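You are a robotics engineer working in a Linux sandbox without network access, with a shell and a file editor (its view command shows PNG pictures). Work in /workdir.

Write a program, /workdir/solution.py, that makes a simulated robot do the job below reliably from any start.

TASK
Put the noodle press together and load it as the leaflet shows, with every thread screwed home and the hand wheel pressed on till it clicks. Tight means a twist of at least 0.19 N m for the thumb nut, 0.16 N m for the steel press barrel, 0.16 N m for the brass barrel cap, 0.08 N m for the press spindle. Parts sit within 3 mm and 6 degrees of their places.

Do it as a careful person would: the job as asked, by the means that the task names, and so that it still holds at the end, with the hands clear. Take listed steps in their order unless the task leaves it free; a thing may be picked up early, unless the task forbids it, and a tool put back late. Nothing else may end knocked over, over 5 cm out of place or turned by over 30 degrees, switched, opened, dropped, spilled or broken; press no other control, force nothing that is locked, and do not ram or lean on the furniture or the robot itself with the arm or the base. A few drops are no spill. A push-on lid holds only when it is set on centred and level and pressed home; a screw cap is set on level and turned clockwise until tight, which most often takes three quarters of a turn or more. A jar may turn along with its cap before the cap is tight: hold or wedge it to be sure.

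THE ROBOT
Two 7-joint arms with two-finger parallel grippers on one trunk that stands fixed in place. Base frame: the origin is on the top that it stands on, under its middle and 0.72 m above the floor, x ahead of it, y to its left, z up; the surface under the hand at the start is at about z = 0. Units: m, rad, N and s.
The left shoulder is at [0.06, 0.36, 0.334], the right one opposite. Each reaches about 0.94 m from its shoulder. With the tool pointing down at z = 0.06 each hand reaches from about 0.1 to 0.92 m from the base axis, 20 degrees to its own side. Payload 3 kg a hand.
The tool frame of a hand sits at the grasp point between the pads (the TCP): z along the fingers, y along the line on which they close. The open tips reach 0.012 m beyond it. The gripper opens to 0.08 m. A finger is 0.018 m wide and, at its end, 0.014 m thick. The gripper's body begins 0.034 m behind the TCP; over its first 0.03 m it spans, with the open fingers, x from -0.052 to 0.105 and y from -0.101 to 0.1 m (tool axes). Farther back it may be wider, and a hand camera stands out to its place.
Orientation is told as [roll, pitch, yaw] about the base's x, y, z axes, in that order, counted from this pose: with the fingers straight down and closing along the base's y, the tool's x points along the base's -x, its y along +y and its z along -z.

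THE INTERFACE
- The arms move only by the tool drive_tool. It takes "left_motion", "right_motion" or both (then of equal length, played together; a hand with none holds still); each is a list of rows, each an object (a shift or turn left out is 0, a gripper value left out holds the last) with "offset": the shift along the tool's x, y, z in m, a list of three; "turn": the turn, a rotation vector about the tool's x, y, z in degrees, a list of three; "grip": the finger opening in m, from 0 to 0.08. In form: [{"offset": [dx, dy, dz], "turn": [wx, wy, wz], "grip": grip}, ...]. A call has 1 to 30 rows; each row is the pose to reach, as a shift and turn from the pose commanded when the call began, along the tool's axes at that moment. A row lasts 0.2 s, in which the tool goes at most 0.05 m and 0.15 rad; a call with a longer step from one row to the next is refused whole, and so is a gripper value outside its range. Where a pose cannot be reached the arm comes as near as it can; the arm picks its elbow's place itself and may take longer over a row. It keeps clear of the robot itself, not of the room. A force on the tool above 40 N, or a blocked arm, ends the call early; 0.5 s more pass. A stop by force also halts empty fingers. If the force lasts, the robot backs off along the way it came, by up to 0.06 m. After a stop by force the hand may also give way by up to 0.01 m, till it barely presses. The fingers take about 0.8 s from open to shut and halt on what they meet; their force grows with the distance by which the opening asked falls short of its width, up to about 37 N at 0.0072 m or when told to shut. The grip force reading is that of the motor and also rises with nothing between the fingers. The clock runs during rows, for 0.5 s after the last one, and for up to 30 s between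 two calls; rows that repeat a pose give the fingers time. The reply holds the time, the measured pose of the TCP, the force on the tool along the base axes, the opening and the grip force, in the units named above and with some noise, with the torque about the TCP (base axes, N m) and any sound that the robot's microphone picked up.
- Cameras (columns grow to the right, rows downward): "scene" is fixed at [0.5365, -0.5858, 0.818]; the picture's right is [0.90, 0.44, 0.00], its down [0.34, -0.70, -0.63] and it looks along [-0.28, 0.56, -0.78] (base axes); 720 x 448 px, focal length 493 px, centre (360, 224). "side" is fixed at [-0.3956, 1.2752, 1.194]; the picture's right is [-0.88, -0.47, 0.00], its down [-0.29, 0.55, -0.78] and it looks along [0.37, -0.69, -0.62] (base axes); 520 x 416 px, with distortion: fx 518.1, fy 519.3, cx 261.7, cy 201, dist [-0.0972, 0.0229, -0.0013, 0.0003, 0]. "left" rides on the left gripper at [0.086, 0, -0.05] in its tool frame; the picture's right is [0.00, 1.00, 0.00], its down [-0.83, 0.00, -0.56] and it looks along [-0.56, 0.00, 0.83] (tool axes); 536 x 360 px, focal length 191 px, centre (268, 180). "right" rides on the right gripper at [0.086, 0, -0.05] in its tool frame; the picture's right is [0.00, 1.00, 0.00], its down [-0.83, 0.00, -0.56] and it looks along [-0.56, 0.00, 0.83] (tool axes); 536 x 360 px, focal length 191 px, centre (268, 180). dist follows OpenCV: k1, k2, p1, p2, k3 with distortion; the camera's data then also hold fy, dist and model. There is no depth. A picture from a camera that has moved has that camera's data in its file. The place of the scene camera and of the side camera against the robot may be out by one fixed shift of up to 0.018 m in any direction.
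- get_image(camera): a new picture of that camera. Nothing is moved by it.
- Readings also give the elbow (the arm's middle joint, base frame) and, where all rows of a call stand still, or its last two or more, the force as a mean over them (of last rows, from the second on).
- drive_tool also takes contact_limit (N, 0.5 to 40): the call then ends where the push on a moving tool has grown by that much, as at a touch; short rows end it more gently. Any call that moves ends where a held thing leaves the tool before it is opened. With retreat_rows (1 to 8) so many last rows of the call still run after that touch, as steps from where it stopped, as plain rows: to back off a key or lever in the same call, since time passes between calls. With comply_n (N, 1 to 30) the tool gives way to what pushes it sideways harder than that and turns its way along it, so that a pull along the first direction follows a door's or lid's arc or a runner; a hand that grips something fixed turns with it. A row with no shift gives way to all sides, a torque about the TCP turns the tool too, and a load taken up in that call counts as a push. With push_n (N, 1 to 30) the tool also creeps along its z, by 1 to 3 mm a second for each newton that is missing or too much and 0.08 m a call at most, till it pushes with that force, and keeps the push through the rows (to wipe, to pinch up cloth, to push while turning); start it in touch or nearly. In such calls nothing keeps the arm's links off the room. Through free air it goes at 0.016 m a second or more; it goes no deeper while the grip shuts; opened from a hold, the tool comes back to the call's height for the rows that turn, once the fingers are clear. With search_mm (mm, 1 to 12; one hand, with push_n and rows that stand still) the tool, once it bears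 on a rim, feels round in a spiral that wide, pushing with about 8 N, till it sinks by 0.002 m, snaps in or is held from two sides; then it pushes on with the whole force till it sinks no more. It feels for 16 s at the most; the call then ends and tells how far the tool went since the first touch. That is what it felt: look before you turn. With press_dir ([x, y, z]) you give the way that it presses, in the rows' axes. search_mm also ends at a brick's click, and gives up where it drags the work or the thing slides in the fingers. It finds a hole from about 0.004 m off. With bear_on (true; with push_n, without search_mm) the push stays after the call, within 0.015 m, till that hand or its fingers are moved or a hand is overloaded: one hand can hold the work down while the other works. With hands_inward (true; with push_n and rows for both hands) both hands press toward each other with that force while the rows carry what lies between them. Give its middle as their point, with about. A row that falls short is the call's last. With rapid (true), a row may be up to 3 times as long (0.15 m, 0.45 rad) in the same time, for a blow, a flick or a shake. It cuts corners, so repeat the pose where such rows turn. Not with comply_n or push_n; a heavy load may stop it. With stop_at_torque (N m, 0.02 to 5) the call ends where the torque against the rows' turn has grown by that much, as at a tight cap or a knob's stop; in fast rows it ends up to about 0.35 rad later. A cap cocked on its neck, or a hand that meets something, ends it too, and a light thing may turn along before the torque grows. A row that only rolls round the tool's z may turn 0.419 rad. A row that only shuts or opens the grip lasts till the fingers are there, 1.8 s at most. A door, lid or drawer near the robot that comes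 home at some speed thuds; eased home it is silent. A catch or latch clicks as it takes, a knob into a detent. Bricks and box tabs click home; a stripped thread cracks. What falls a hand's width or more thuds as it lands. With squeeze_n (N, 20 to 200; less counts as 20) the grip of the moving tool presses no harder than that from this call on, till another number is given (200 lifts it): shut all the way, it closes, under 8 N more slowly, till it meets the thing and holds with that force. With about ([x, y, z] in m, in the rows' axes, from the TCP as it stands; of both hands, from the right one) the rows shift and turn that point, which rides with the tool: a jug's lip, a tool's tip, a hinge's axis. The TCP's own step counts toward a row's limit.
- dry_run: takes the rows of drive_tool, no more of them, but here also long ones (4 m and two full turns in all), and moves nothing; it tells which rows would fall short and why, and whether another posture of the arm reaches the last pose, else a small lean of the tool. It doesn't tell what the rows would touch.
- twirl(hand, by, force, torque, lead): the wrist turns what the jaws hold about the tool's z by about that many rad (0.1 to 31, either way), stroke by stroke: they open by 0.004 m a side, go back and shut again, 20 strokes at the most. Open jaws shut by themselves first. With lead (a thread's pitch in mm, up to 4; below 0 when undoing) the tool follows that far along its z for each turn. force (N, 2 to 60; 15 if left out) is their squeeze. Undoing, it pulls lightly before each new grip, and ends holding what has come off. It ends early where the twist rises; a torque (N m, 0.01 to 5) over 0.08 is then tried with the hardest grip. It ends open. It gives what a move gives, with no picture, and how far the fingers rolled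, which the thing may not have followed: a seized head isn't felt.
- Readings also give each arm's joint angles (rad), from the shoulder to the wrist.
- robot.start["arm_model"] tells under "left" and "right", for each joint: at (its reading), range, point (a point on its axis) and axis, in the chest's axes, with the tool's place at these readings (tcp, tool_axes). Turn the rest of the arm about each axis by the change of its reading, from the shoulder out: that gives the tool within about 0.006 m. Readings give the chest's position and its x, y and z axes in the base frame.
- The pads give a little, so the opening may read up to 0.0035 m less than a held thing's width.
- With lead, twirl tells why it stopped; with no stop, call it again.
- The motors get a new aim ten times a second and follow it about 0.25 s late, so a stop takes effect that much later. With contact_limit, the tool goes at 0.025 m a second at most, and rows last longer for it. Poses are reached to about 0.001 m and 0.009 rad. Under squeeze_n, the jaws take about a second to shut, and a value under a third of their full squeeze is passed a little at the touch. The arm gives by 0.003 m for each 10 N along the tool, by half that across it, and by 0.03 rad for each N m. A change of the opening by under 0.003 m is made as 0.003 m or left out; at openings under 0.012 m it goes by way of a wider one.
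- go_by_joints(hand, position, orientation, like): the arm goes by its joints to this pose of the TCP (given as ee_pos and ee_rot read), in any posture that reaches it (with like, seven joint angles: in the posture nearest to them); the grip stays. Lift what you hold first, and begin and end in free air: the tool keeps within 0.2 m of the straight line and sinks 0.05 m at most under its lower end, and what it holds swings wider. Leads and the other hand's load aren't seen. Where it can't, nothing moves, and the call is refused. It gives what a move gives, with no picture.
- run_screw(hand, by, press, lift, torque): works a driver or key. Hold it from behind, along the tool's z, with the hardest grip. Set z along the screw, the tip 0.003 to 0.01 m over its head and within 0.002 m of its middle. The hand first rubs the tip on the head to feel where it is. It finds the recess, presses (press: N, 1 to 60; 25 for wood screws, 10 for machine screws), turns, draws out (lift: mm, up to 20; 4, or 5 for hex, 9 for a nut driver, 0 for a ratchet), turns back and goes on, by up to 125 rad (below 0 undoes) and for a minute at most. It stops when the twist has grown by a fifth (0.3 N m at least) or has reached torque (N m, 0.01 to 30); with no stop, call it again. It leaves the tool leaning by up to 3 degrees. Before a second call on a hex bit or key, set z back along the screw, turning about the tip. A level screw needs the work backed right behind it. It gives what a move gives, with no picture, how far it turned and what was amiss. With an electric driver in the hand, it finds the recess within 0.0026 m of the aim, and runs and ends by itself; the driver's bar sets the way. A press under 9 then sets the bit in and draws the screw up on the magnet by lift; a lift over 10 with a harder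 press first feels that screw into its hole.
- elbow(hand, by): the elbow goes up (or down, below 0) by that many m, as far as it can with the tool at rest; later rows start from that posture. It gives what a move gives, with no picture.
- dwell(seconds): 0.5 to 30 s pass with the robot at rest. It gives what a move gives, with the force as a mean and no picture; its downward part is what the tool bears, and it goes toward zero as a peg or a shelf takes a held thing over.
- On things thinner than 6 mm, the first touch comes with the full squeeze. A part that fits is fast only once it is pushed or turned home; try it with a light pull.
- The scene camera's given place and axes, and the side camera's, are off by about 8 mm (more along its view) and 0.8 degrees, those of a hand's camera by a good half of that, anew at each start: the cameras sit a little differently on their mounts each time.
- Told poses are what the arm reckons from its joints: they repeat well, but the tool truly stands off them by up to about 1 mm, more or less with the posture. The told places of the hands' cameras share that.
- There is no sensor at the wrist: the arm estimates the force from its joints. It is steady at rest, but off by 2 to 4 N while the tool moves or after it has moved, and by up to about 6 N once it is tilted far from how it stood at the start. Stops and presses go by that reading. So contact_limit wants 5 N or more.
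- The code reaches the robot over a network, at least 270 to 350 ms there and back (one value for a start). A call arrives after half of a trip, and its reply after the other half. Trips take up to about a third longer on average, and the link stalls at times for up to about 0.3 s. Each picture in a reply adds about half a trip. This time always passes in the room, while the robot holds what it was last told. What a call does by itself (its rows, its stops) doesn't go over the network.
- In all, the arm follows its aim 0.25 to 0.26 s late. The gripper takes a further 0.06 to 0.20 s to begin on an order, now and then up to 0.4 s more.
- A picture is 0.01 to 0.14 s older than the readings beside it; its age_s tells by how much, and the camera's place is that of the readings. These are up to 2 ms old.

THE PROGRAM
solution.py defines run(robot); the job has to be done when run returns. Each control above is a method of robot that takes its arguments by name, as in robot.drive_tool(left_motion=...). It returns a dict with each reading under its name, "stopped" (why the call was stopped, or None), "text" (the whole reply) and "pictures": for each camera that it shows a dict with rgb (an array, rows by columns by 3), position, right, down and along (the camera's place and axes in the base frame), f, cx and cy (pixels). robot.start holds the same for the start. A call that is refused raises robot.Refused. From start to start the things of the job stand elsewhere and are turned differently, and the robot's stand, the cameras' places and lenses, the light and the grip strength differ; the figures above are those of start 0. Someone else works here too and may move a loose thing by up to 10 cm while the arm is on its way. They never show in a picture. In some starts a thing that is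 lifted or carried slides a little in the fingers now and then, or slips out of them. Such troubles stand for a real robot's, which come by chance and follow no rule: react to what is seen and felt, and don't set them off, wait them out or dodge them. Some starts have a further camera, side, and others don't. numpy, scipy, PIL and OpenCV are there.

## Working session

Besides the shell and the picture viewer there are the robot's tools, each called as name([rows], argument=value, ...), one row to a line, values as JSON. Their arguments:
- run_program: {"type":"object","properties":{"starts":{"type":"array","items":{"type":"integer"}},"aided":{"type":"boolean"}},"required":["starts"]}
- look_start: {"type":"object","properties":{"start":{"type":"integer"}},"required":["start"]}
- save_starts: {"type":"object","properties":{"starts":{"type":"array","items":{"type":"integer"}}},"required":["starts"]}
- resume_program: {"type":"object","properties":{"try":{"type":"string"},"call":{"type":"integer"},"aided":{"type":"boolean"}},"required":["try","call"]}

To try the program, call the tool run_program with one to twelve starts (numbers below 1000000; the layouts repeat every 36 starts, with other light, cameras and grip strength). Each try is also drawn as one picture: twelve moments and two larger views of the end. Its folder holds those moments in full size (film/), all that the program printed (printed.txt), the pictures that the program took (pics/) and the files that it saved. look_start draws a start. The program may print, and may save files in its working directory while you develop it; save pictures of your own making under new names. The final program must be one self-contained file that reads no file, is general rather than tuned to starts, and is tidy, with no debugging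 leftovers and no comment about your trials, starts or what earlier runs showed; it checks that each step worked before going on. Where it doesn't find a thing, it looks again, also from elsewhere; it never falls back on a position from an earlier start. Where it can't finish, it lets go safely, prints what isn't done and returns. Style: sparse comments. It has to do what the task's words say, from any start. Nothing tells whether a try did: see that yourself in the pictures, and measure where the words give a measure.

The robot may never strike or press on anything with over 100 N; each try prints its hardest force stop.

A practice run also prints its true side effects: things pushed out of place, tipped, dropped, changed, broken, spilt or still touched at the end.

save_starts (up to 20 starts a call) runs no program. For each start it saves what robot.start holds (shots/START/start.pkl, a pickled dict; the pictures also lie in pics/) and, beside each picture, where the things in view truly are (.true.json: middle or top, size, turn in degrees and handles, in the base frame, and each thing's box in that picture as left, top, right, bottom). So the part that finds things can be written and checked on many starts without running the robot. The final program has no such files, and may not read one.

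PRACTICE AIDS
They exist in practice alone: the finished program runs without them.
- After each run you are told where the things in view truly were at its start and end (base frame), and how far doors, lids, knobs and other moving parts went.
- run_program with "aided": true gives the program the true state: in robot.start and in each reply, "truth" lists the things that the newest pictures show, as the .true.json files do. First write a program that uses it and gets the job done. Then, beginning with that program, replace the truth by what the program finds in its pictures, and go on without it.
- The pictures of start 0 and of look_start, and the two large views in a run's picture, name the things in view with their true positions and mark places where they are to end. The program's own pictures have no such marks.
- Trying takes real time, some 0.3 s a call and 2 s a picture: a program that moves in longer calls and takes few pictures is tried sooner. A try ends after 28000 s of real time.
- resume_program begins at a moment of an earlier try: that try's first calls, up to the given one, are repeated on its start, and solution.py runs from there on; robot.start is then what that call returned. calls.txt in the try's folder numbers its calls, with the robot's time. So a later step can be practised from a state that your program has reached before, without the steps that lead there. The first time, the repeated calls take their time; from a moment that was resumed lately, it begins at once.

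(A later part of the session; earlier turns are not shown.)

run_program(starts=[48,49,50,51,52,53,54,55,56,57,58,59])

```text
start 48: the program ran to its end; ended at 102 s after 78 calls; force stops 0; side effects: none; picture: runs/018_start48/film.png
truly, at the start (base frame, m): press leg middle [0.448, 0.137, 0.048], turned -99.0 degrees; press leg middle [0.44, 0.088, 0.048], turned -99.0 degrees; green catch dish middle [0.312, 0.097, 0.011], turned -13.0 degrees; blue press bridge middle [0.44, -0.115, 0.01], turned -92.0 degrees; pierced brass die middle [0.133, 0.075, 0.004], turned -31.0 degrees; red seal ring middle [0.419, -0.356, 0.004], turned 26.0 degrees; rice dough plug middle [0.305, -0.427, 0.017], turned -33.0 degrees; wooden piston middle [0.222, -0.187, 0.011], turned -32.0 degrees; thumb nut middle [0.359, 0.209, 0.008], turned -102.0 degrees; thumb nut middle [0.192, 0.203, 0.008], turned -139.0 degrees; steel press barrel middle [0.196, -0.315, 0.032], turned -154.0 degrees; brass barrel cap middle [0.283, -0.272, 0.013], turned -83.0 degrees; press spindle middle [0.162, -0.017, 0.011], turned 167.0 degrees; black hand wheel middle [0.423, -0.257, 0.009], turned 81.0 degrees; leaflet middle [0.621, -0.163, 0.121], turned -90.0 degrees; pan support middle [0.357, 0.269, 0.048], turned 0.0 degrees
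truly, at the end (base frame, m): press leg middle [0.448, 0.137, 0.048], turned -99.0 degrees; press leg middle [0.44, 0.088, 0.048], turned -99.0 degrees; green catch dish middle [0.312, 0.097, 0.011], turned -13.0 degrees; blue press bridge middle [0.44, -0.115, 0.01], turned -92.0 degrees; pierced brass die middle [0.133, 0.075, 0.004], turned -31.0 degrees; red seal ring middle [0.419, -0.356, 0.004], turned 26.0 degrees; rice dough plug middle [0.305, -0.427, 0.017], turned -33.0 degrees; wooden piston middle [0.222, -0.187, 0.011], turned -32.0 degrees; thumb nut middle [0.359, 0.209, 0.008], turned -102.0 degrees; thumb nut middle [0.192, 0.203, 0.008], turned -139.0 degrees; steel press barrel middle [0.196, -0.315, 0.032], turned -154.0 degrees; brass barrel cap middle [0.283, -0.272, 0.013], turned -83.0 degrees; press spindle middle [0.162, -0.017, 0.011], turned 167.0 degrees; black hand wheel middle [0.423, -0.257, 0.009], turned 81.0 degrees; burner frame middle [0.326, 0.57, 0.023], turned -90.0 degrees; small dough ball middle [0.22, -0.745, 0.021], turned -70.0 degrees
park right True [ 355.9 -697.9  294.4] [-0.37, -0.28, -0.47, 2.45, -0.15, 0.95, -0.69]
park left True [356.1 697.1 294.4] [-0.3, -0.29, -0.53, 2.45, -0.18, 0.95, -0.67]
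park True
park True
== saved survey call 78 t 101.6

start 49: the program ran to its end; ended at 106 s after 78 calls; force stops 0; side effects: none; picture: runs/018_start49/film.png
truly, at the start (base frame, m): press leg middle [0.39, 0.267, 0.048], turned -90.0 degrees; press leg middle [0.39, 0.217, 0.048], turned -90.0 degrees; green catch dish middle [0.153, -0.06, 0.011], turned 68.0 degrees; blue press bridge middle [0.421, -0.039, 0.01], turned -98.0 degrees; pierced brass die middle [0.191, 0.053, 0.004], turned -165.0 degrees; red seal ring middle [0.411, -0.188, 0.004], turned 142.0 degrees; rice dough plug middle [0.307, -0.165, 0.017], turned 78.0 degrees; wooden piston middle [0.297, 0.162, 0.011], turned 146.0 degrees; thumb nut middle [0.219, 0.138, 0.008], turned 173.0 degrees; thumb nut middle [0.142, 0.245, 0.008], turned 127.0 degrees; steel press barrel middle [0.279, -0.398, 0.032], turned -109.0 degrees; brass barrel cap middle [0.457, -0.389, 0.013], turned -26.0 degrees; press spindle middle [0.498, 0.226, 0.011], turned -68.0 degrees; black hand wheel middle [0.122, -0.234, 0.009], turned -58.0 degrees; pan support middle [0.357, 0.457, 0.048], turned 0.0 degrees; pan support middle [0.357, 0.413, 0.048], turned 0.0 degrees
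truly, at the end (base frame, m): press leg middle [0.39, 0.267, 0.048], turned -90.0 degrees; press leg middle [0.39, 0.217, 0.048], turned -90.0 degrees; green catch dish middle [0.153, -0.06, 0.011], turned 68.0 degrees; blue press bridge middle [0.421, -0.039, 0.01], turned -98.0 degrees; pierced brass die middle [0.191, 0.053, 0.004], turned -165.0 degrees; red seal ring middle [0.411, -0.188, 0.004], turned 142.0 degrees; rice dough plug middle [0.307, -0.165, 0.017], turned 78.0 degrees; wooden piston middle [0.297, 0.162, 0.011], turned 146.0 degrees; thumb nut middle [0.219, 0.138, 0.008], turned 173.0 degrees; thumb nut middle [0.142, 0.245, 0.008], turned 127.0 degrees; steel press barrel middle [0.279, -0.398, 0.032], turned -109.0 degrees; brass barrel cap middle [0.457, -0.389, 0.013], turned -26.0 degrees; press spindle middle [0.498, 0.226, 0.011], turned -68.0 degrees; black hand wheel middle [0.122, -0.234, 0.009], turned -58.0 degrees; burner frame middle [0.326, 0.67, 0.023], turned -90.0 degrees; small dough ball middle [0.22, -0.725, 0.021], turned -20.0 degrees
park left True [357.5 697.3 294.3] [-0.45, -0.27, -0.39, 2.45, -0.13, 0.94, -0.7]
park right True [ 357.6 -697.5  295. ] [-0.12, -0.32, -0.7, 2.44, -0.26, 0.97, -0.6]
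park True
park True
== saved survey call 78 t 105.5

start 50: the program ran to its end; ended at 111 s after 78 calls; force stops 0; side effects: none; picture: runs/018_start50/film.png
truly, at the start (base frame, m): press leg middle [0.426, 0.235, 0.048], turned -94.0 degrees; press leg middle [0.422, 0.185, 0.048], turned -94.0 degrees; green catch dish middle [0.204, 0.205, 0.011], turned -18.0 degrees; blue press bridge middle [0.444, -0.016, 0.01], turned -93.0 degrees; pierced brass die middle [0.462, -0.153, 0.004], turned -110.0 degrees; red seal ring middle [0.138, -0.203, 0.004], turned -76.0 degrees; rice dough plug middle [0.335, -0.32, 0.017], turned 151.0 degrees; wooden piston middle [0.173, -0.061, 0.011], turned -73.0 degrees; thumb nut middle [0.234, 0.29, 0.008], turned 93.0 degrees; thumb nut middle [0.496, 0.289, 0.008], turned -28.0 degrees; steel press barrel middle [0.354, -0.21, 0.032], turned -138.0 degrees; brass barrel cap middle [0.252, -0.217, 0.013], turned 112.0 degrees; press spindle middle [0.298, 0.102, 0.014], turned 150.0 degrees; black hand wheel middle [0.203, 0.018, 0.009], turned 93.0 degrees; leaflet middle [0.623, -0.016, 0.121], turned -89.0 degrees; pan support middle [0.357, 0.369, 0.048], turned 0.0 degrees
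truly, at the end (base frame, m): press leg middle [0.426, 0.235, 0.048], turned -94.0 degrees; press leg middle [0.422, 0.185, 0.048], turned -94.0 degrees; green catch dish middle [0.204, 0.205, 0.011], turned -18.0 degrees; blue press bridge middle [0.444, -0.016, 0.01], turned -93.0 degrees; pierced brass die middle [0.462, -0.153, 0.004], turned -110.0 degrees; red seal ring middle [0.138, -0.203, 0.004], turned -76.0 degrees; rice dough plug middle [0.335, -0.32, 0.017], turned 151.0 degrees; wooden piston middle [0.173, -0.061, 0.011], turned -73.0 degrees; thumb nut middle [0.234, 0.29, 0.008], turned 93.0 degrees; thumb nut middle [0.496, 0.289, 0.008], turned -28.0 degrees; steel press barrel middle [0.354, -0.21, 0.032], turned -138.0 degrees; brass barrel cap middle [0.252, -0.217, 0.013], turned 112.0 degrees; press spindle middle [0.298, 0.102, 0.014], turned 150.0 degrees; black hand wheel middle [0.203, 0.018, 0.009], turned 93.0 degrees; burner frame middle [0.326, 0.67, 0.023], turned -90.0 degrees; small dough ball middle [0.22, -0.725, 0.021], turned -20.0 degrees
park left True [358.  697.1 294.8] [-0.35, -0.28, -0.48, 2.45, -0.16, 0.95, -0.68]
park right True [ 356.9 -696.7  294.3] [-0.27, -0.3, -0.56, 2.45, -0.19, 0.96, -0.65]
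park True
park True
== saved survey call 78 t 110.7

start 51: the program ran to its end; ended at 109 s after 78 calls; force stops 0; side effects: none; picture: runs/018_start51/film.png
truly, at the start (base frame, m): press leg middle [0.368, 0.195, 0.048], turned -92.0 degrees; press leg middle [0.366, 0.145, 0.048], turned -92.0 degrees; green catch dish middle [0.234, 0.118, 0.011], turned 173.0 degrees; blue press bridge middle [0.431, -0.086, 0.01], turned -90.0 degrees; pierced brass die middle [0.229, -0.315, 0.004], turned -93.0 degrees; red seal ring middle [0.384, -0.349, 0.004], turned 6.0 degrees; rice dough plug middle [0.315, -0.265, 0.017], turned 62.0 degrees; wooden piston middle [0.422, -0.269, 0.011], turned -170.0 degrees; thumb nut middle [0.587, 0.135, 0.008], turned 60.0 degrees; thumb nut middle [0.38, 0.034, 0.008], turned 16.0 degrees; steel press barrel middle [0.313, -0.443, 0.032], turned 135.0 degrees; brass barrel cap middle [0.062, -0.154, 0.013], turned -87.0 degrees; press spindle middle [0.44, 0.134, 0.011], turned -175.0 degrees; black hand wheel middle [0.215, -0.164, 0.009], turned -152.0 degrees; leaflet middle [0.622, -0.138, 0.121], turned -91.0 degrees; pan support middle [0.357, 0.269, 0.048], turned 0.0 degrees
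truly, at the end (base frame, m): press leg middle [0.368, 0.195, 0.048], turned -92.0 degrees; press leg middle [0.366, 0.145, 0.048], turned -92.0 degrees; green catch dish middle [0.234, 0.118, 0.011], turned 173.0 degrees; blue press bridge middle [0.431, -0.086, 0.01], turned -90.0 degrees; pierced brass die middle [0.229, -0.315, 0.004], turned -93.0 degrees; red seal ring middle [0.384, -0.349, 0.004], turned 6.0 degrees; rice dough plug middle [0.315, -0.265, 0.017], turned 62.0 degrees; wooden piston middle [0.422, -0.269, 0.011], turned -170.0 degrees; thumb nut middle [0.587, 0.135, 0.008], turned 60.0 degrees; thumb nut middle [0.38, 0.034, 0.008], turned 16.0 degrees; steel press barrel middle [0.313, -0.443, 0.032], turned 135.0 degrees; brass barrel cap middle [0.062, -0.154, 0.013], turned -87.0 degrees; press spindle middle [0.44, 0.134, 0.011], turned -175.0 degrees; black hand wheel middle [0.215, -0.164, 0.009], turned -152.0 degrees; burner frame middle [0.326, 0.57, 0.023], turned -90.0 degrees; small dough ball middle [0.22, -0.745, 0.021], turned -70.0 degrees
park left True [357.8 697.2 294.9] [-0.31, -0.29, -0.52, 2.45, -0.18, 0.95, -0.66]
park right True [ 357.2 -697.4  294.2] [-0.28, -0.29, -0.55, 2.44, -0.18, 0.96, -0.66]
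park True
park True
== saved survey call 78 t 109.0

start 52: the program ran to its end; ended at 109 s after 79 calls; force stops 0; side effects: none; picture: runs/018_start52/film.png
truly, at the start (base frame, m): press leg middle [0.449, -0.07, 0.048], turned -85.0 degrees; press leg middle [0.453, -0.12, 0.048], turned -85.0 degrees; green catch dish middle [0.035, -0.156, 0.011], turned 34.0 degrees; blue press bridge middle [0.437, -0.298, 0.01], turned -88.0 degrees; pierced brass die middle [0.203, -0.598, 0.004], turned 72.0 degrees; red seal ring middle [0.188, -0.518, 0.004], turned -54.0 degrees; rice dough plug middle [0.483, -0.605, 0.017], turned -125.0 degrees; wooden piston middle [0.191, -0.148, 0.011], turned -23.0 degrees; thumb nut middle [0.203, -0.052, 0.008], turned -91.0 degrees; thumb nut middle [0.26, -0.115, 0.008], turned 160.0 degrees; steel press barrel middle [0.101, -0.605, 0.032], turned -67.0 degrees; brass barrel cap middle [0.277, -0.512, 0.013], turned -85.0 degrees; press spindle middle [0.51, 0.011, 0.011], turned 161.0 degrees; black hand wheel middle [0.395, -0.489, 0.009], turned 148.0 degrees; leg rack middle [0.453, -0.12, 0.011], turned -85.0 degrees; pan support middle [0.357, 0.069, 0.048], turned 0.0 degrees
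truly, at the end (base frame, m): press leg middle [0.449, -0.07, 0.048], turned -85.0 degrees; press leg middle [0.453, -0.12, 0.048], turned -85.0 degrees; green catch dish middle [0.035, -0.156, 0.011], turned 34.0 degrees; blue press bridge middle [0.437, -0.298, 0.01], turned -88.0 degrees; pierced brass die middle [0.203, -0.598, 0.004], turned 72.0 degrees; red seal ring middle [0.188, -0.518, 0.004], turned -54.0 degrees; rice dough plug middle [0.483, -0.605, 0.017], turned -125.0 degrees; wooden piston middle [0.191, -0.148, 0.011], turned -23.0 degrees; thumb nut middle [0.203, -0.052, 0.008], turned -91.0 degrees; thumb nut middle [0.26, -0.115, 0.008], turned 160.0 degrees; steel press barrel middle [0.101, -0.605, 0.032], turned -67.0 degrees; brass barrel cap middle [0.277, -0.512, 0.013], turned -85.0 degrees; press spindle middle [0.51, 0.011, 0.011], turned 161.0 degrees; black hand wheel middle [0.395, -0.489, 0.009], turned 148.0 degrees; small dough ball middle [0.22, -0.945, 0.021], turned -70.0 degrees; burner frame middle [0.326, 0.37, 0.023], turned -90.0 degrees
park right True [ 356.1 -698.1  294.1] [-0.55, -0.26, -0.29, 2.45, -0.09, 0.94, -0.73]
park left True [357.3 696.5 293.7] [-0.27, -0.29, -0.56, 2.44, -0.19, 0.96, -0.65]
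park True
park True
== saved survey call 79 t 108.7

start 53: the program ran to its end; ended at 102 s after 77 calls; force stops 0; side effects: none; picture: runs/018_start53/film.png
truly, at the start (base frame, m): press leg middle [0.451, 0.358, 0.048], turned -92.0 degrees; press leg middle [0.45, 0.308, 0.048], turned -92.0 degrees; green catch dish middle [0.201, 0.273, 0.011], turned -97.0 degrees; blue press bridge middle [0.435, 0.105, 0.01], turned -100.0 degrees; pierced brass die middle [0.415, -0.168, 0.004], turned 156.0 degrees; red seal ring middle [0.194, -0.243, 0.004], turned -116.0 degrees; rice dough plug middle [0.42, -0.274, 0.017], turned 118.0 degrees; wooden piston middle [0.226, -0.163, 0.011], turned 7.0 degrees; thumb nut middle [0.221, 0.091, 0.008], turned -82.0 degrees; thumb nut middle [0.215, 0.179, 0.008], turned -121.0 degrees; steel press barrel middle [0.156, -0.077, 0.032], turned -61.0 degrees; brass barrel cap middle [0.36, -0.071, 0.013], turned -90.0 degrees; press spindle middle [0.169, 0.107, 0.011], turned -140.0 degrees; black hand wheel middle [0.441, -0.048, 0.009], turned 73.0 degrees; leaflet middle [0.62, 0.058, 0.121], turned -91.0 degrees; pan support middle [0.357, 0.469, 0.048], turned 0.0 degrees
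truly, at the end (base frame, m): press leg middle [0.451, 0.358, 0.048], turned -92.0 degrees; press leg middle [0.45, 0.308, 0.048], turned -92.0 degrees; green catch dish middle [0.201, 0.273, 0.011], turned -97.0 degrees; blue press bridge middle [0.435, 0.105, 0.01], turned -100.0 degrees; pierced brass die middle [0.415, -0.168, 0.004], turned 156.0 degrees; red seal ring middle [0.194, -0.243, 0.004], turned -116.0 degrees; rice dough plug middle [0.42, -0.274, 0.017], turned 118.0 degrees; wooden piston middle [0.226, -0.163, 0.011], turned 7.0 degrees; thumb nut middle [0.221, 0.091, 0.008], turned -82.0 degrees; thumb nut middle [0.215, 0.179, 0.008], turned -121.0 degrees; steel press barrel middle [0.156, -0.077, 0.032], turned -61.0 degrees; brass barrel cap middle [0.36, -0.071, 0.013], turned -90.0 degrees; press spindle middle [0.169, 0.107, 0.011], turned -140.0 degrees; black hand wheel middle [0.441, -0.048, 0.009], turned 73.0 degrees; pan support middle [0.357, 0.601, 0.048], turned 0.0 degrees; pan support middle [0.357, 0.557, 0.048], turned 0.0 degrees
truly, parts that move: second left window handle turns from 0 (shut) to 90 (open) degrees: 0 at the start, 0 to 0 on the way, 0 at the end
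park left True [355.8 698.  294.2] [-0.44, -0.27, -0.41, 2.45, -0.12, 0.95, -0.7]
park right True [ 357.  -697.5  294.5] [-0.24, -0.3, -0.59, 2.44, -0.2, 0.96, -0.65]
park True
park True
== saved survey call 77 t 102.0

start 54: the program ran to its end; ended at 110 s after 79 calls; force stops 0; side effects: none; picture: runs/018_start54/film.png
truly, at the start (base frame, m): press leg middle [0.344, 0.256, 0.048], turned -88.0 degrees; press leg middle [0.347, 0.206, 0.048], turned -88.0 degrees; green catch dish middle [0.184, 0.092, 0.011], turned 148.0 degrees; blue press bridge middle [0.426, 0.011, 0.01], turned 89.0 degrees; pierced brass die middle [0.084, -0.18, 0.004], turned 37.0 degrees; red seal ring middle [0.358, -0.151, 0.004], turned 122.0 degrees; rice dough plug middle [0.224, -0.177, 0.017], turned -75.0 degrees; wooden piston middle [0.34, -0.368, 0.011], turned -162.0 degrees; thumb nut middle [0.28, 0.181, 0.008], turned 136.0 degrees; thumb nut middle [0.486, 0.345, 0.008], turned 152.0 degrees; steel press barrel middle [0.444, -0.212, 0.032], turned 33.0 degrees; brass barrel cap middle [0.272, -0.27, 0.013], turned -126.0 degrees; press spindle middle [0.436, 0.224, 0.011], turned -173.0 degrees; black hand wheel middle [0.458, -0.35, 0.009], turned 154.0 degrees; leaflet middle [0.624, -0.007, 0.121], turned -89.0 degrees; pan support middle [0.357, 0.457, 0.048], turned 0.0 degrees
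truly, at the end (base frame, m): press leg middle [0.344, 0.256, 0.048], turned -88.0 degrees; press leg middle [0.347, 0.206, 0.048], turned -88.0 degrees; green catch dish middle [0.184, 0.092, 0.011], turned 148.0 degrees; blue press bridge middle [0.426, 0.011, 0.01], turned 89.0 degrees; pierced brass die middle [0.084, -0.18, 0.004], turned 37.0 degrees; red seal ring middle [0.358, -0.151, 0.004], turned 122.0 degrees; wooden piston middle [0.34, -0.368, 0.011], turned -162.0 degrees; thumb nut middle [0.28, 0.181, 0.008], turned 136.0 degrees; thumb nut middle [0.486, 0.345, 0.008], turned 152.0 degrees; steel press barrel middle [0.444, -0.212, 0.032], turned 33.0 degrees; brass barrel cap middle [0.272, -0.27, 0.013], turned -126.0 degrees; press spindle middle [0.436, 0.224, 0.011], turned -173.0 degrees; black hand wheel middle [0.458, -0.35, 0.009], turned 154.0 degrees; burner frame middle [0.326, 0.67, 0.023], turned -90.0 degrees; small dough ball middle [0.22, -0.725, 0.021], turned -20.0 degrees; pan support middle [0.357, 0.501, 0.048], turned 0.0 degrees
truly, parts that move: second left window handle turns from 0 (shut) to 90 (open) degrees: 0 at the start, 0 to 0 on the way, 0 at the end
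park left True [357.6 696.7 294.4] [-0.5, -0.26, -0.34, 2.44, -0.1, 0.95, -0.72]
park right True [ 356.3 -697.   294.7] [-0.32, -0.29, -0.52, 2.45, -0.18, 0.95, -0.66]
park True
park True
== saved survey call 79 t 110.2

start 55: the program ran to its end; ended at 109 s after 78 calls; force stops 0; side effects: none; picture: runs/018_start55/film.png
truly, at the start (base frame, m): press leg middle [0.423, 0.242, 0.048], turned -54.0 degrees; press leg middle [0.452, 0.202, 0.048], turned -54.0 degrees; green catch dish middle [0.28, 0.183, 0.011], turned 116.0 degrees; blue press bridge middle [0.444, 0.01, 0.01], turned -88.0 degrees; pierced brass die middle [0.286, -0.313, 0.004], turned -167.0 degrees; red seal ring middle [0.263, -0.141, 0.004], turned -58.0 degrees; rice dough plug middle [0.448, -0.163, 0.017], turned -150.0 degrees; wooden piston middle [0.211, -0.251, 0.011], turned 110.0 degrees; thumb nut middle [0.17, -0.067, 0.008], turned -111.0 degrees; thumb nut middle [0.256, 0.299, 0.008], turned -118.0 degrees; steel press barrel middle [0.084, -0.128, 0.032], turned -137.0 degrees; brass barrel cap middle [0.175, -0.183, 0.013], turned -96.0 degrees; press spindle middle [0.09, 0.202, 0.011], turned 38.0 degrees; black hand wheel middle [0.195, 0.068, 0.009], turned -97.0 degrees; pan support middle [0.357, 0.457, 0.048], turned 0.0 degrees; pan support middle [0.357, 0.413, 0.048], turned 0.0 degrees
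truly, at the end (base frame, m): press leg middle [0.423, 0.242, 0.048], turned -54.0 degrees; press leg middle [0.452, 0.202, 0.048], turned -54.0 degrees; green catch dish middle [0.28, 0.183, 0.011], turned 116.0 degrees; blue press bridge middle [0.444, 0.01, 0.01], turned -88.0 degrees; pierced brass die middle [0.286, -0.313, 0.004], turned -167.0 degrees; red seal ring middle [0.263, -0.141, 0.004], turned -58.0 degrees; rice dough plug middle [0.448, -0.163, 0.017], turned -150.0 degrees; wooden piston middle [0.211, -0.251, 0.011], turned 110.0 degrees; thumb nut middle [0.17, -0.067, 0.008], turned -111.0 degrees; thumb nut middle [0.256, 0.299, 0.008], turned -118.0 degrees; steel press barrel middle [0.084, -0.128, 0.032], turned -137.0 degrees; brass barrel cap middle [0.175, -0.183, 0.013], turned -96.0 degrees; press spindle middle [0.09, 0.202, 0.011], turned 38.0 degrees; black hand wheel middle [0.195, 0.068, 0.009], turned -97.0 degrees; burner frame middle [0.326, 0.67, 0.023], turned -90.0 degrees; small dough ball middle [0.22, -0.725, 0.021], turned -20.0 degrees
    drive_tool  ['head pan, tilt: [-0.058, 1.108]']
    drive_tool  ['head pan, tilt: [-0.058, 1.108]']
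    drive_tool  ['head pan, tilt: [-0.058, 1.108]']
park left True [356.8 697.7 294.4] [-0.46, -0.27, -0.38, 2.45, -0.12, 0.94, -0.71]
    drive_tool  ['head pan, tilt: [-0.058, 1.108]']
park right True [ 356.7 -696.1  294.2] [-0.17, -0.32, -0.66, 2.45, -0.24, 0.96, -0.61]
    drive_tool  ['head pan, tilt: [-0.058, 1.108]']
    drive_tool  ['head pan, tilt: [-0.058, 1.108]']
    drive_tool  ['head pan, tilt: [-0.058, 1.108]']
    drive_tool  ['head pan, tilt: [-0.058, 1.108]']
    drive_tool  ['head pan, tilt: [-0.058, 1.108]']
    drive_tool  ['head pan, tilt: [-0.058, 1.108]']
    drive_tool  ['head pan, tilt: [-0.058, 1.108]']
    drive_tool  ['head pan, tilt: [-0.058, 1.108]']
    drive_tool  ['head pan, tilt: [-0.058, 1.108]']
    drive_tool  ['head pan, tilt: [-0.058, 1.108]']
    drive_tool  ['head pan, tilt: [-0.058, 1.108]']
    drive_tool  ['head pan, tilt: [-0.058, 1.108]']
    drive_tool  ['head pan, tilt: [-0.058, 1.108]']
    drive_tool  ['head pan, tilt: [-0.058, 1.108]']
    drive_tool  ['head pan, tilt: [-0.058, 1.108]']
    drive_tool  ['head pan, tilt: [-0.058, 1.108]']
    drive_tool  ['head pan, tilt: [-0.058, 1.108]']
    drive_tool  ['head pan, tilt: [-0.058, 1.108]']
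    drive_tool  ['head pan, tilt: [-0.058, 1.108]']
park True
    drive_tool  ['head pan, tilt: [-0.058, 1.108]']
    drive_tool  ['head pan, tilt: [-0.058, 1.108]']
    drive_tool  ['head pan, tilt: [-0.058, 1.108]']
    drive_tool  ['head pan, tilt: [-0.058, 1.108]']
    drive_tool  ['head pan, tilt: [-0.058, 1.108]']
    drive_tool  ['head pan, tilt: [-0.058, 1.108]']
    drive_tool  ['head pan, tilt: [-0.058, 1.108]']
    drive_tool  ['head pan, tilt: [-0.058, 1.108]']
    drive_tool  ['head pan, tilt: [-0.058, 1.108]']
    drive_tool  ['head pan, tilt: [-0.058, 1.108]']
    drive_tool  ['head pan, tilt: [-0.058, 1.108]']
    drive_tool  ['head pan, tilt: [-0.058, 1.108]']
    drive_tool  ['head pan, tilt: [-0.058, 1.108]']
    drive_tool  ['head pan, tilt: [-0.058, 1.108]']
    drive_tool  ['head pan, tilt: [-0.058, 1.108]']
    drive_tool  ['head pan, tilt: [-0.058, 1.108]']
    drive_tool  ['head pan, tilt: [-0.058, 1.108]']
    drive_tool  ['head pan, tilt: [-0.058, 1.108]']
    drive_tool  ['head pan, tilt: [-0.058, 1.108]']
park True
== saved survey call 78 t 108.8

start 56: the program ran to its end; ended at 108 s after 78 calls; force stops 0; side effects: none; picture: runs/018_start56/film.png
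truly, at the start (base frame, m): press leg middle [0.415, 0.387, 0.048], turned -98.0 degrees; press leg middle [0.408, 0.338, 0.048], turned -98.0 degrees; green catch dish middle [0.304, 0.352, 0.011], turned -171.0 degrees; blue press bridge middle [0.419, 0.112, 0.01], turned -89.0 degrees; pierced brass die middle [0.107, -0.178, 0.004], turned -34.0 degrees; red seal ring middle [0.119, 0.076, 0.004], turned -174.0 degrees; rice dough plug middle [0.45, -0.027, 0.017], turned -167.0 degrees; wooden piston middle [0.17, -0.052, 0.011], turned 27.0 degrees; thumb nut middle [0.297, 0.24, 0.008], turned -119.0 degrees; thumb nut middle [0.5, 0.402, 0.008], turned -161.0 degrees; steel press barrel middle [0.317, -0.092, 0.032], turned -76.0 degrees; brass barrel cap middle [0.353, -0.301, 0.013], turned 73.0 degrees; press spindle middle [0.071, 0.216, 0.011], turned 121.0 degrees; black hand wheel middle [0.157, 0.181, 0.009], turned -15.0 degrees; leaflet middle [0.604, 0.112, 0.121], turned -90.0 degrees; pan support middle [0.357, 0.469, 0.048], turned 0.0 degrees
truly, at the end (base frame, m): press leg middle [0.415, 0.387, 0.048], turned -98.0 degrees; press leg middle [0.408, 0.338, 0.048], turned -98.0 degrees; green catch dish middle [0.304, 0.352, 0.011], turned -171.0 degrees; blue press bridge middle [0.419, 0.112, 0.01], turned -89.0 degrees; pierced brass die middle [0.107, -0.178, 0.004], turned -34.0 degrees; red seal ring middle [0.119, 0.076, 0.004], turned -174.0 degrees; rice dough plug middle [0.45, -0.027, 0.017], turned -167.0 degrees; wooden piston middle [0.17, -0.052, 0.011], turned 27.0 degrees; thumb nut middle [0.297, 0.24, 0.008], turned -119.0 degrees; thumb nut middle [0.5, 0.402, 0.008], turned -161.0 degrees; steel press barrel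 middle [0.317, -0.092, 0.032], turned -76.0 degrees; brass barrel cap middle [0.353, -0.301, 0.013], turned 73.0 degrees; press spindle middle [0.071, 0.216, 0.011], turned 121.0 degrees; black hand wheel middle [0.157, 0.181, 0.009], turned -15.0 degrees; pan support middle [0.357, 0.601, 0.048], turned 0.0 degrees; pan support middle [0.357, 0.557, 0.048], turned 0.0 degrees
park left True [356.8 697.8 293.9] [-0.49, -0.26, -0.35, 2.45, -0.11, 0.94, -0.71]
park right True [ 356.7 -697.2  294.4] [-0.19, -0.31, -0.64, 2.44, -0.22, 0.96, -0.63]
park True
park True
== saved survey call 78 t 107.4

start 57: the program ran to its end; ended at 103 s after 78 calls; force stops 0; side effects: none; picture: runs/018_start57/film.png
truly, at the start (base frame, m): press leg middle [0.415, 0.25, 0.048], turned -90.0 degrees; press leg middle [0.415, 0.2, 0.048], turned -90.0 degrees; green catch dish middle [0.302, 0.159, 0.011], turned 171.0 degrees; blue press bridge middle [0.426, 0.02, 0.01], turned -109.0 degrees; pierced brass die middle [0.124, -0.031, 0.004], turned -164.0 degrees; red seal ring middle [0.2, -0.04, 0.004], turned -160.0 degrees; rice dough plug middle [0.367, -0.283, 0.017], turned 52.0 degrees; wooden piston middle [0.197, 0.088, 0.011], turned -55.0 degrees; thumb nut middle [0.31, 0.244, 0.008], turned -32.0 degrees; thumb nut middle [0.135, 0.05, 0.008], turned 157.0 degrees; steel press barrel middle [0.314, -0.364, 0.032], turned 7.0 degrees; brass barrel cap middle [0.267, -0.242, 0.013], turned 81.0 degrees; press spindle middle [0.51, 0.307, 0.011], turned 151.0 degrees; black hand wheel middle [0.446, -0.296, 0.009], turned -79.0 degrees; leaflet middle [0.627, 0.023, 0.121], turned -90.0 degrees; pan support middle [0.357, 0.369, 0.048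], turned 0.0 degrees
truly, at the end (base frame, m): press leg middle [0.415, 0.25, 0.048], turned -90.0 degrees; press leg middle [0.415, 0.2, 0.048], turned -90.0 degrees; green catch dish middle [0.302, 0.159, 0.011], turned 171.0 degrees; blue press bridge middle [0.426, 0.02, 0.01], turned -109.0 degrees; pierced brass die middle [0.124, -0.031, 0.004], turned -164.0 degrees; red seal ring middle [0.2, -0.04, 0.004], turned -160.0 degrees; rice dough plug middle [0.367, -0.283, 0.017], turned 52.0 degrees; wooden piston middle [0.197, 0.088, 0.011], turned -55.0 degrees; thumb nut middle [0.31, 0.244, 0.008], turned -32.0 degrees; thumb nut middle [0.135, 0.05, 0.008], turned 157.0 degrees; steel press barrel middle [0.314, -0.364, 0.032], turned 7.0 degrees; brass barrel cap middle [0.267, -0.242, 0.013], turned 81.0 degrees; press spindle middle [0.51, 0.307, 0.011], turned 151.0 degrees; black hand wheel middle [0.446, -0.296, 0.009], turned -79.0 degrees; burner frame middle [0.326, 0.67, 0.023], turned -90.0 degrees; small dough ball middle [0.22, -0.725, 0.021], turned -20.0 degrees
park left True [357.  697.6 294.1] [-0.37, -0.27, -0.46, 2.44, -0.15, 0.96, -0.68]
park right True [ 355.3 -697.2  295.1] [-0.39, -0.28, -0.44, 2.45, -0.15, 0.95, -0.69]
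park True
park True
== saved survey call 78 t 103.2

start 58: the program ran to its end; ended at 102 s after 78 calls; force stops 0; side effects: none; picture: runs/018_start58/film.png
truly, at the start (base frame, m): press leg middle [0.429, 0.331, 0.048], turned -88.0 degrees; press leg middle [0.43, 0.281, 0.048], turned -88.0 degrees; green catch dish middle [0.335, 0.299, 0.011], turned 87.0 degrees; blue press bridge middle [0.439, 0.099, 0.01], turned -87.0 degrees; pierced brass die middle [0.313, -0.163, 0.004], turned -163.0 degrees; red seal ring middle [0.37, -0.058, 0.004], turned -91.0 degrees; rice dough plug middle [0.23, -0.17, 0.017], turned 96.0 degrees; wooden piston middle [0.209, 0.108, 0.011], turned 75.0 degrees; thumb nut middle [0.191, 0.254, 0.008], turned 43.0 degrees; thumb nut middle [0.498, 0.297, 0.008], turned 101.0 degrees; steel press barrel middle [0.417, -0.206, 0.032], turned -104.0 degrees; brass barrel cap middle [0.254, -0.286, 0.013], turned 128.0 degrees; press spindle middle [0.093, 0.147, 0.011], turned 17.0 degrees; black hand wheel middle [0.148, -0.043, 0.009], turned -39.0 degrees; leaflet middle [0.614, 0.05, 0.121], turned -90.0 degrees; pan support middle [0.357, 0.469, 0.048], turned 0.0 degrees
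truly, at the end (base frame, m): press leg middle [0.429, 0.331, 0.048], turned -88.0 degrees; press leg middle [0.43, 0.281, 0.048], turned -88.0 degrees; green catch dish middle [0.335, 0.299, 0.011], turned 87.0 degrees; blue press bridge middle [0.439, 0.099, 0.01], turned -87.0 degrees; pierced brass die middle [0.313, -0.163, 0.004], turned -163.0 degrees; red seal ring middle [0.37, -0.058, 0.004], turned -91.0 degrees; rice dough plug middle [0.23, -0.17, 0.017], turned 96.0 degrees; wooden piston middle [0.209, 0.108, 0.011], turned 75.0 degrees; thumb nut middle [0.191, 0.254, 0.008], turned 43.0 degrees; thumb nut middle [0.498, 0.297, 0.008], turned 101.0 degrees; steel press barrel middle [0.417, -0.206, 0.032], turned -104.0 degrees; brass barrel cap middle [0.254, -0.286, 0.013], turned 128.0 degrees; press spindle middle [0.093, 0.147, 0.011], turned 17.0 degrees; black hand wheel middle [0.148, -0.043, 0.009], turned -39.0 degrees; pan support middle [0.357, 0.601, 0.048], turned 0.0 degrees; pan support middle [0.357, 0.557, 0.048], turned 0.0 degrees
park left True [356.4 697.6 294.5] [-0.44, -0.27, -0.4, 2.45, -0.13, 0.94, -0.7]
park right True [ 356.4 -697.4  293.5] [-0.11, -0.33, -0.72, 2.44, -0.26, 0.96, -0.61]
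park True
park True
== saved survey call 78 t 101.9

start 59: the program ran to its end; ended at 113 s after 79 calls; force stops 0; side effects: none; picture: runs/018_start59/film.png
truly, at the start (base frame, m): press leg middle [0.401, 0.316, 0.048], turned -89.0 degrees; press leg middle [0.402, 0.266, 0.048], turned -89.0 degrees; green catch dish middle [0.279, 0.218, 0.011], turned 177.0 degrees; blue press bridge middle [0.43, -0.004, 0.01], turned 79.0 degrees; pierced brass die middle [0.191, 0.122, 0.004], turned 43.0 degrees; red seal ring middle [0.192, -0.012, 0.004], turned -92.0 degrees; rice dough plug middle [0.12, 0.051, 0.017], turned 69.0 degrees; wooden piston middle [0.344, -0.151, 0.011], turned -127.0 degrees; thumb nut middle [0.506, 0.353, 0.008], turned 19.0 degrees; thumb nut middle [0.189, 0.238, 0.008], turned -126.0 degrees; steel press barrel middle [0.452, -0.247, 0.032], turned 67.0 degrees; brass barrel cap middle [0.13, -0.11, 0.013], turned -68.0 degrees; press spindle middle [0.454, 0.201, 0.011], turned -39.0 degrees; black hand wheel middle [0.336, -0.226, 0.009], turned -103.0 degrees; leaflet middle [0.624, -0.02, 0.121], turned -90.0 degrees; pan support middle [0.357, 0.463, 0.048], turned 0.0 degrees
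truly, at the end (base frame, m): press leg middle [0.401, 0.316, 0.048], turned -89.0 degrees; press leg middle [0.402, 0.266, 0.048], turned -89.0 degrees; green catch dish middle [0.279, 0.218, 0.011], turned 177.0 degrees; blue press bridge middle [0.43, -0.004, 0.01], turned 79.0 degrees; pierced brass die middle [0.191, 0.122, 0.004], turned 43.0 degrees; red seal ring middle [0.192, -0.012, 0.004], turned -92.0 degrees; rice dough plug middle [0.12, 0.051, 0.017], turned 69.0 degrees; wooden piston middle [0.344, -0.151, 0.011], turned -127.0 degrees; thumb nut middle [0.506, 0.353, 0.008], turned 19.0 degrees; thumb nut middle [0.189, 0.238, 0.008], turned -126.0 degrees; steel press barrel middle [0.452, -0.247, 0.032], turned 67.0 degrees; press spindle middle [0.454, 0.201, 0.011], turned -39.0 degrees; black hand wheel middle [0.336, -0.226, 0.009], turned -103.0 degrees; pan support middle [0.357, 0.551, 0.048], turned 0.0 degrees; burner frame middle [0.326, 0.72, 0.023], turned -90.0 degrees; pan support middle [0.357, 0.507, 0.048], turned 0.0 degrees
park left True [356.  697.5 294. ] [-0.5, -0.26, -0.34, 2.45, -0.11, 0.94, -0.72]
park right True [ 357.1 -697.5  294.3] [-0.13, -0.33, -0.7, 2.45, -0.26, 0.96, -0.59]
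park True
park True
== saved survey call 79 t 113.0
```

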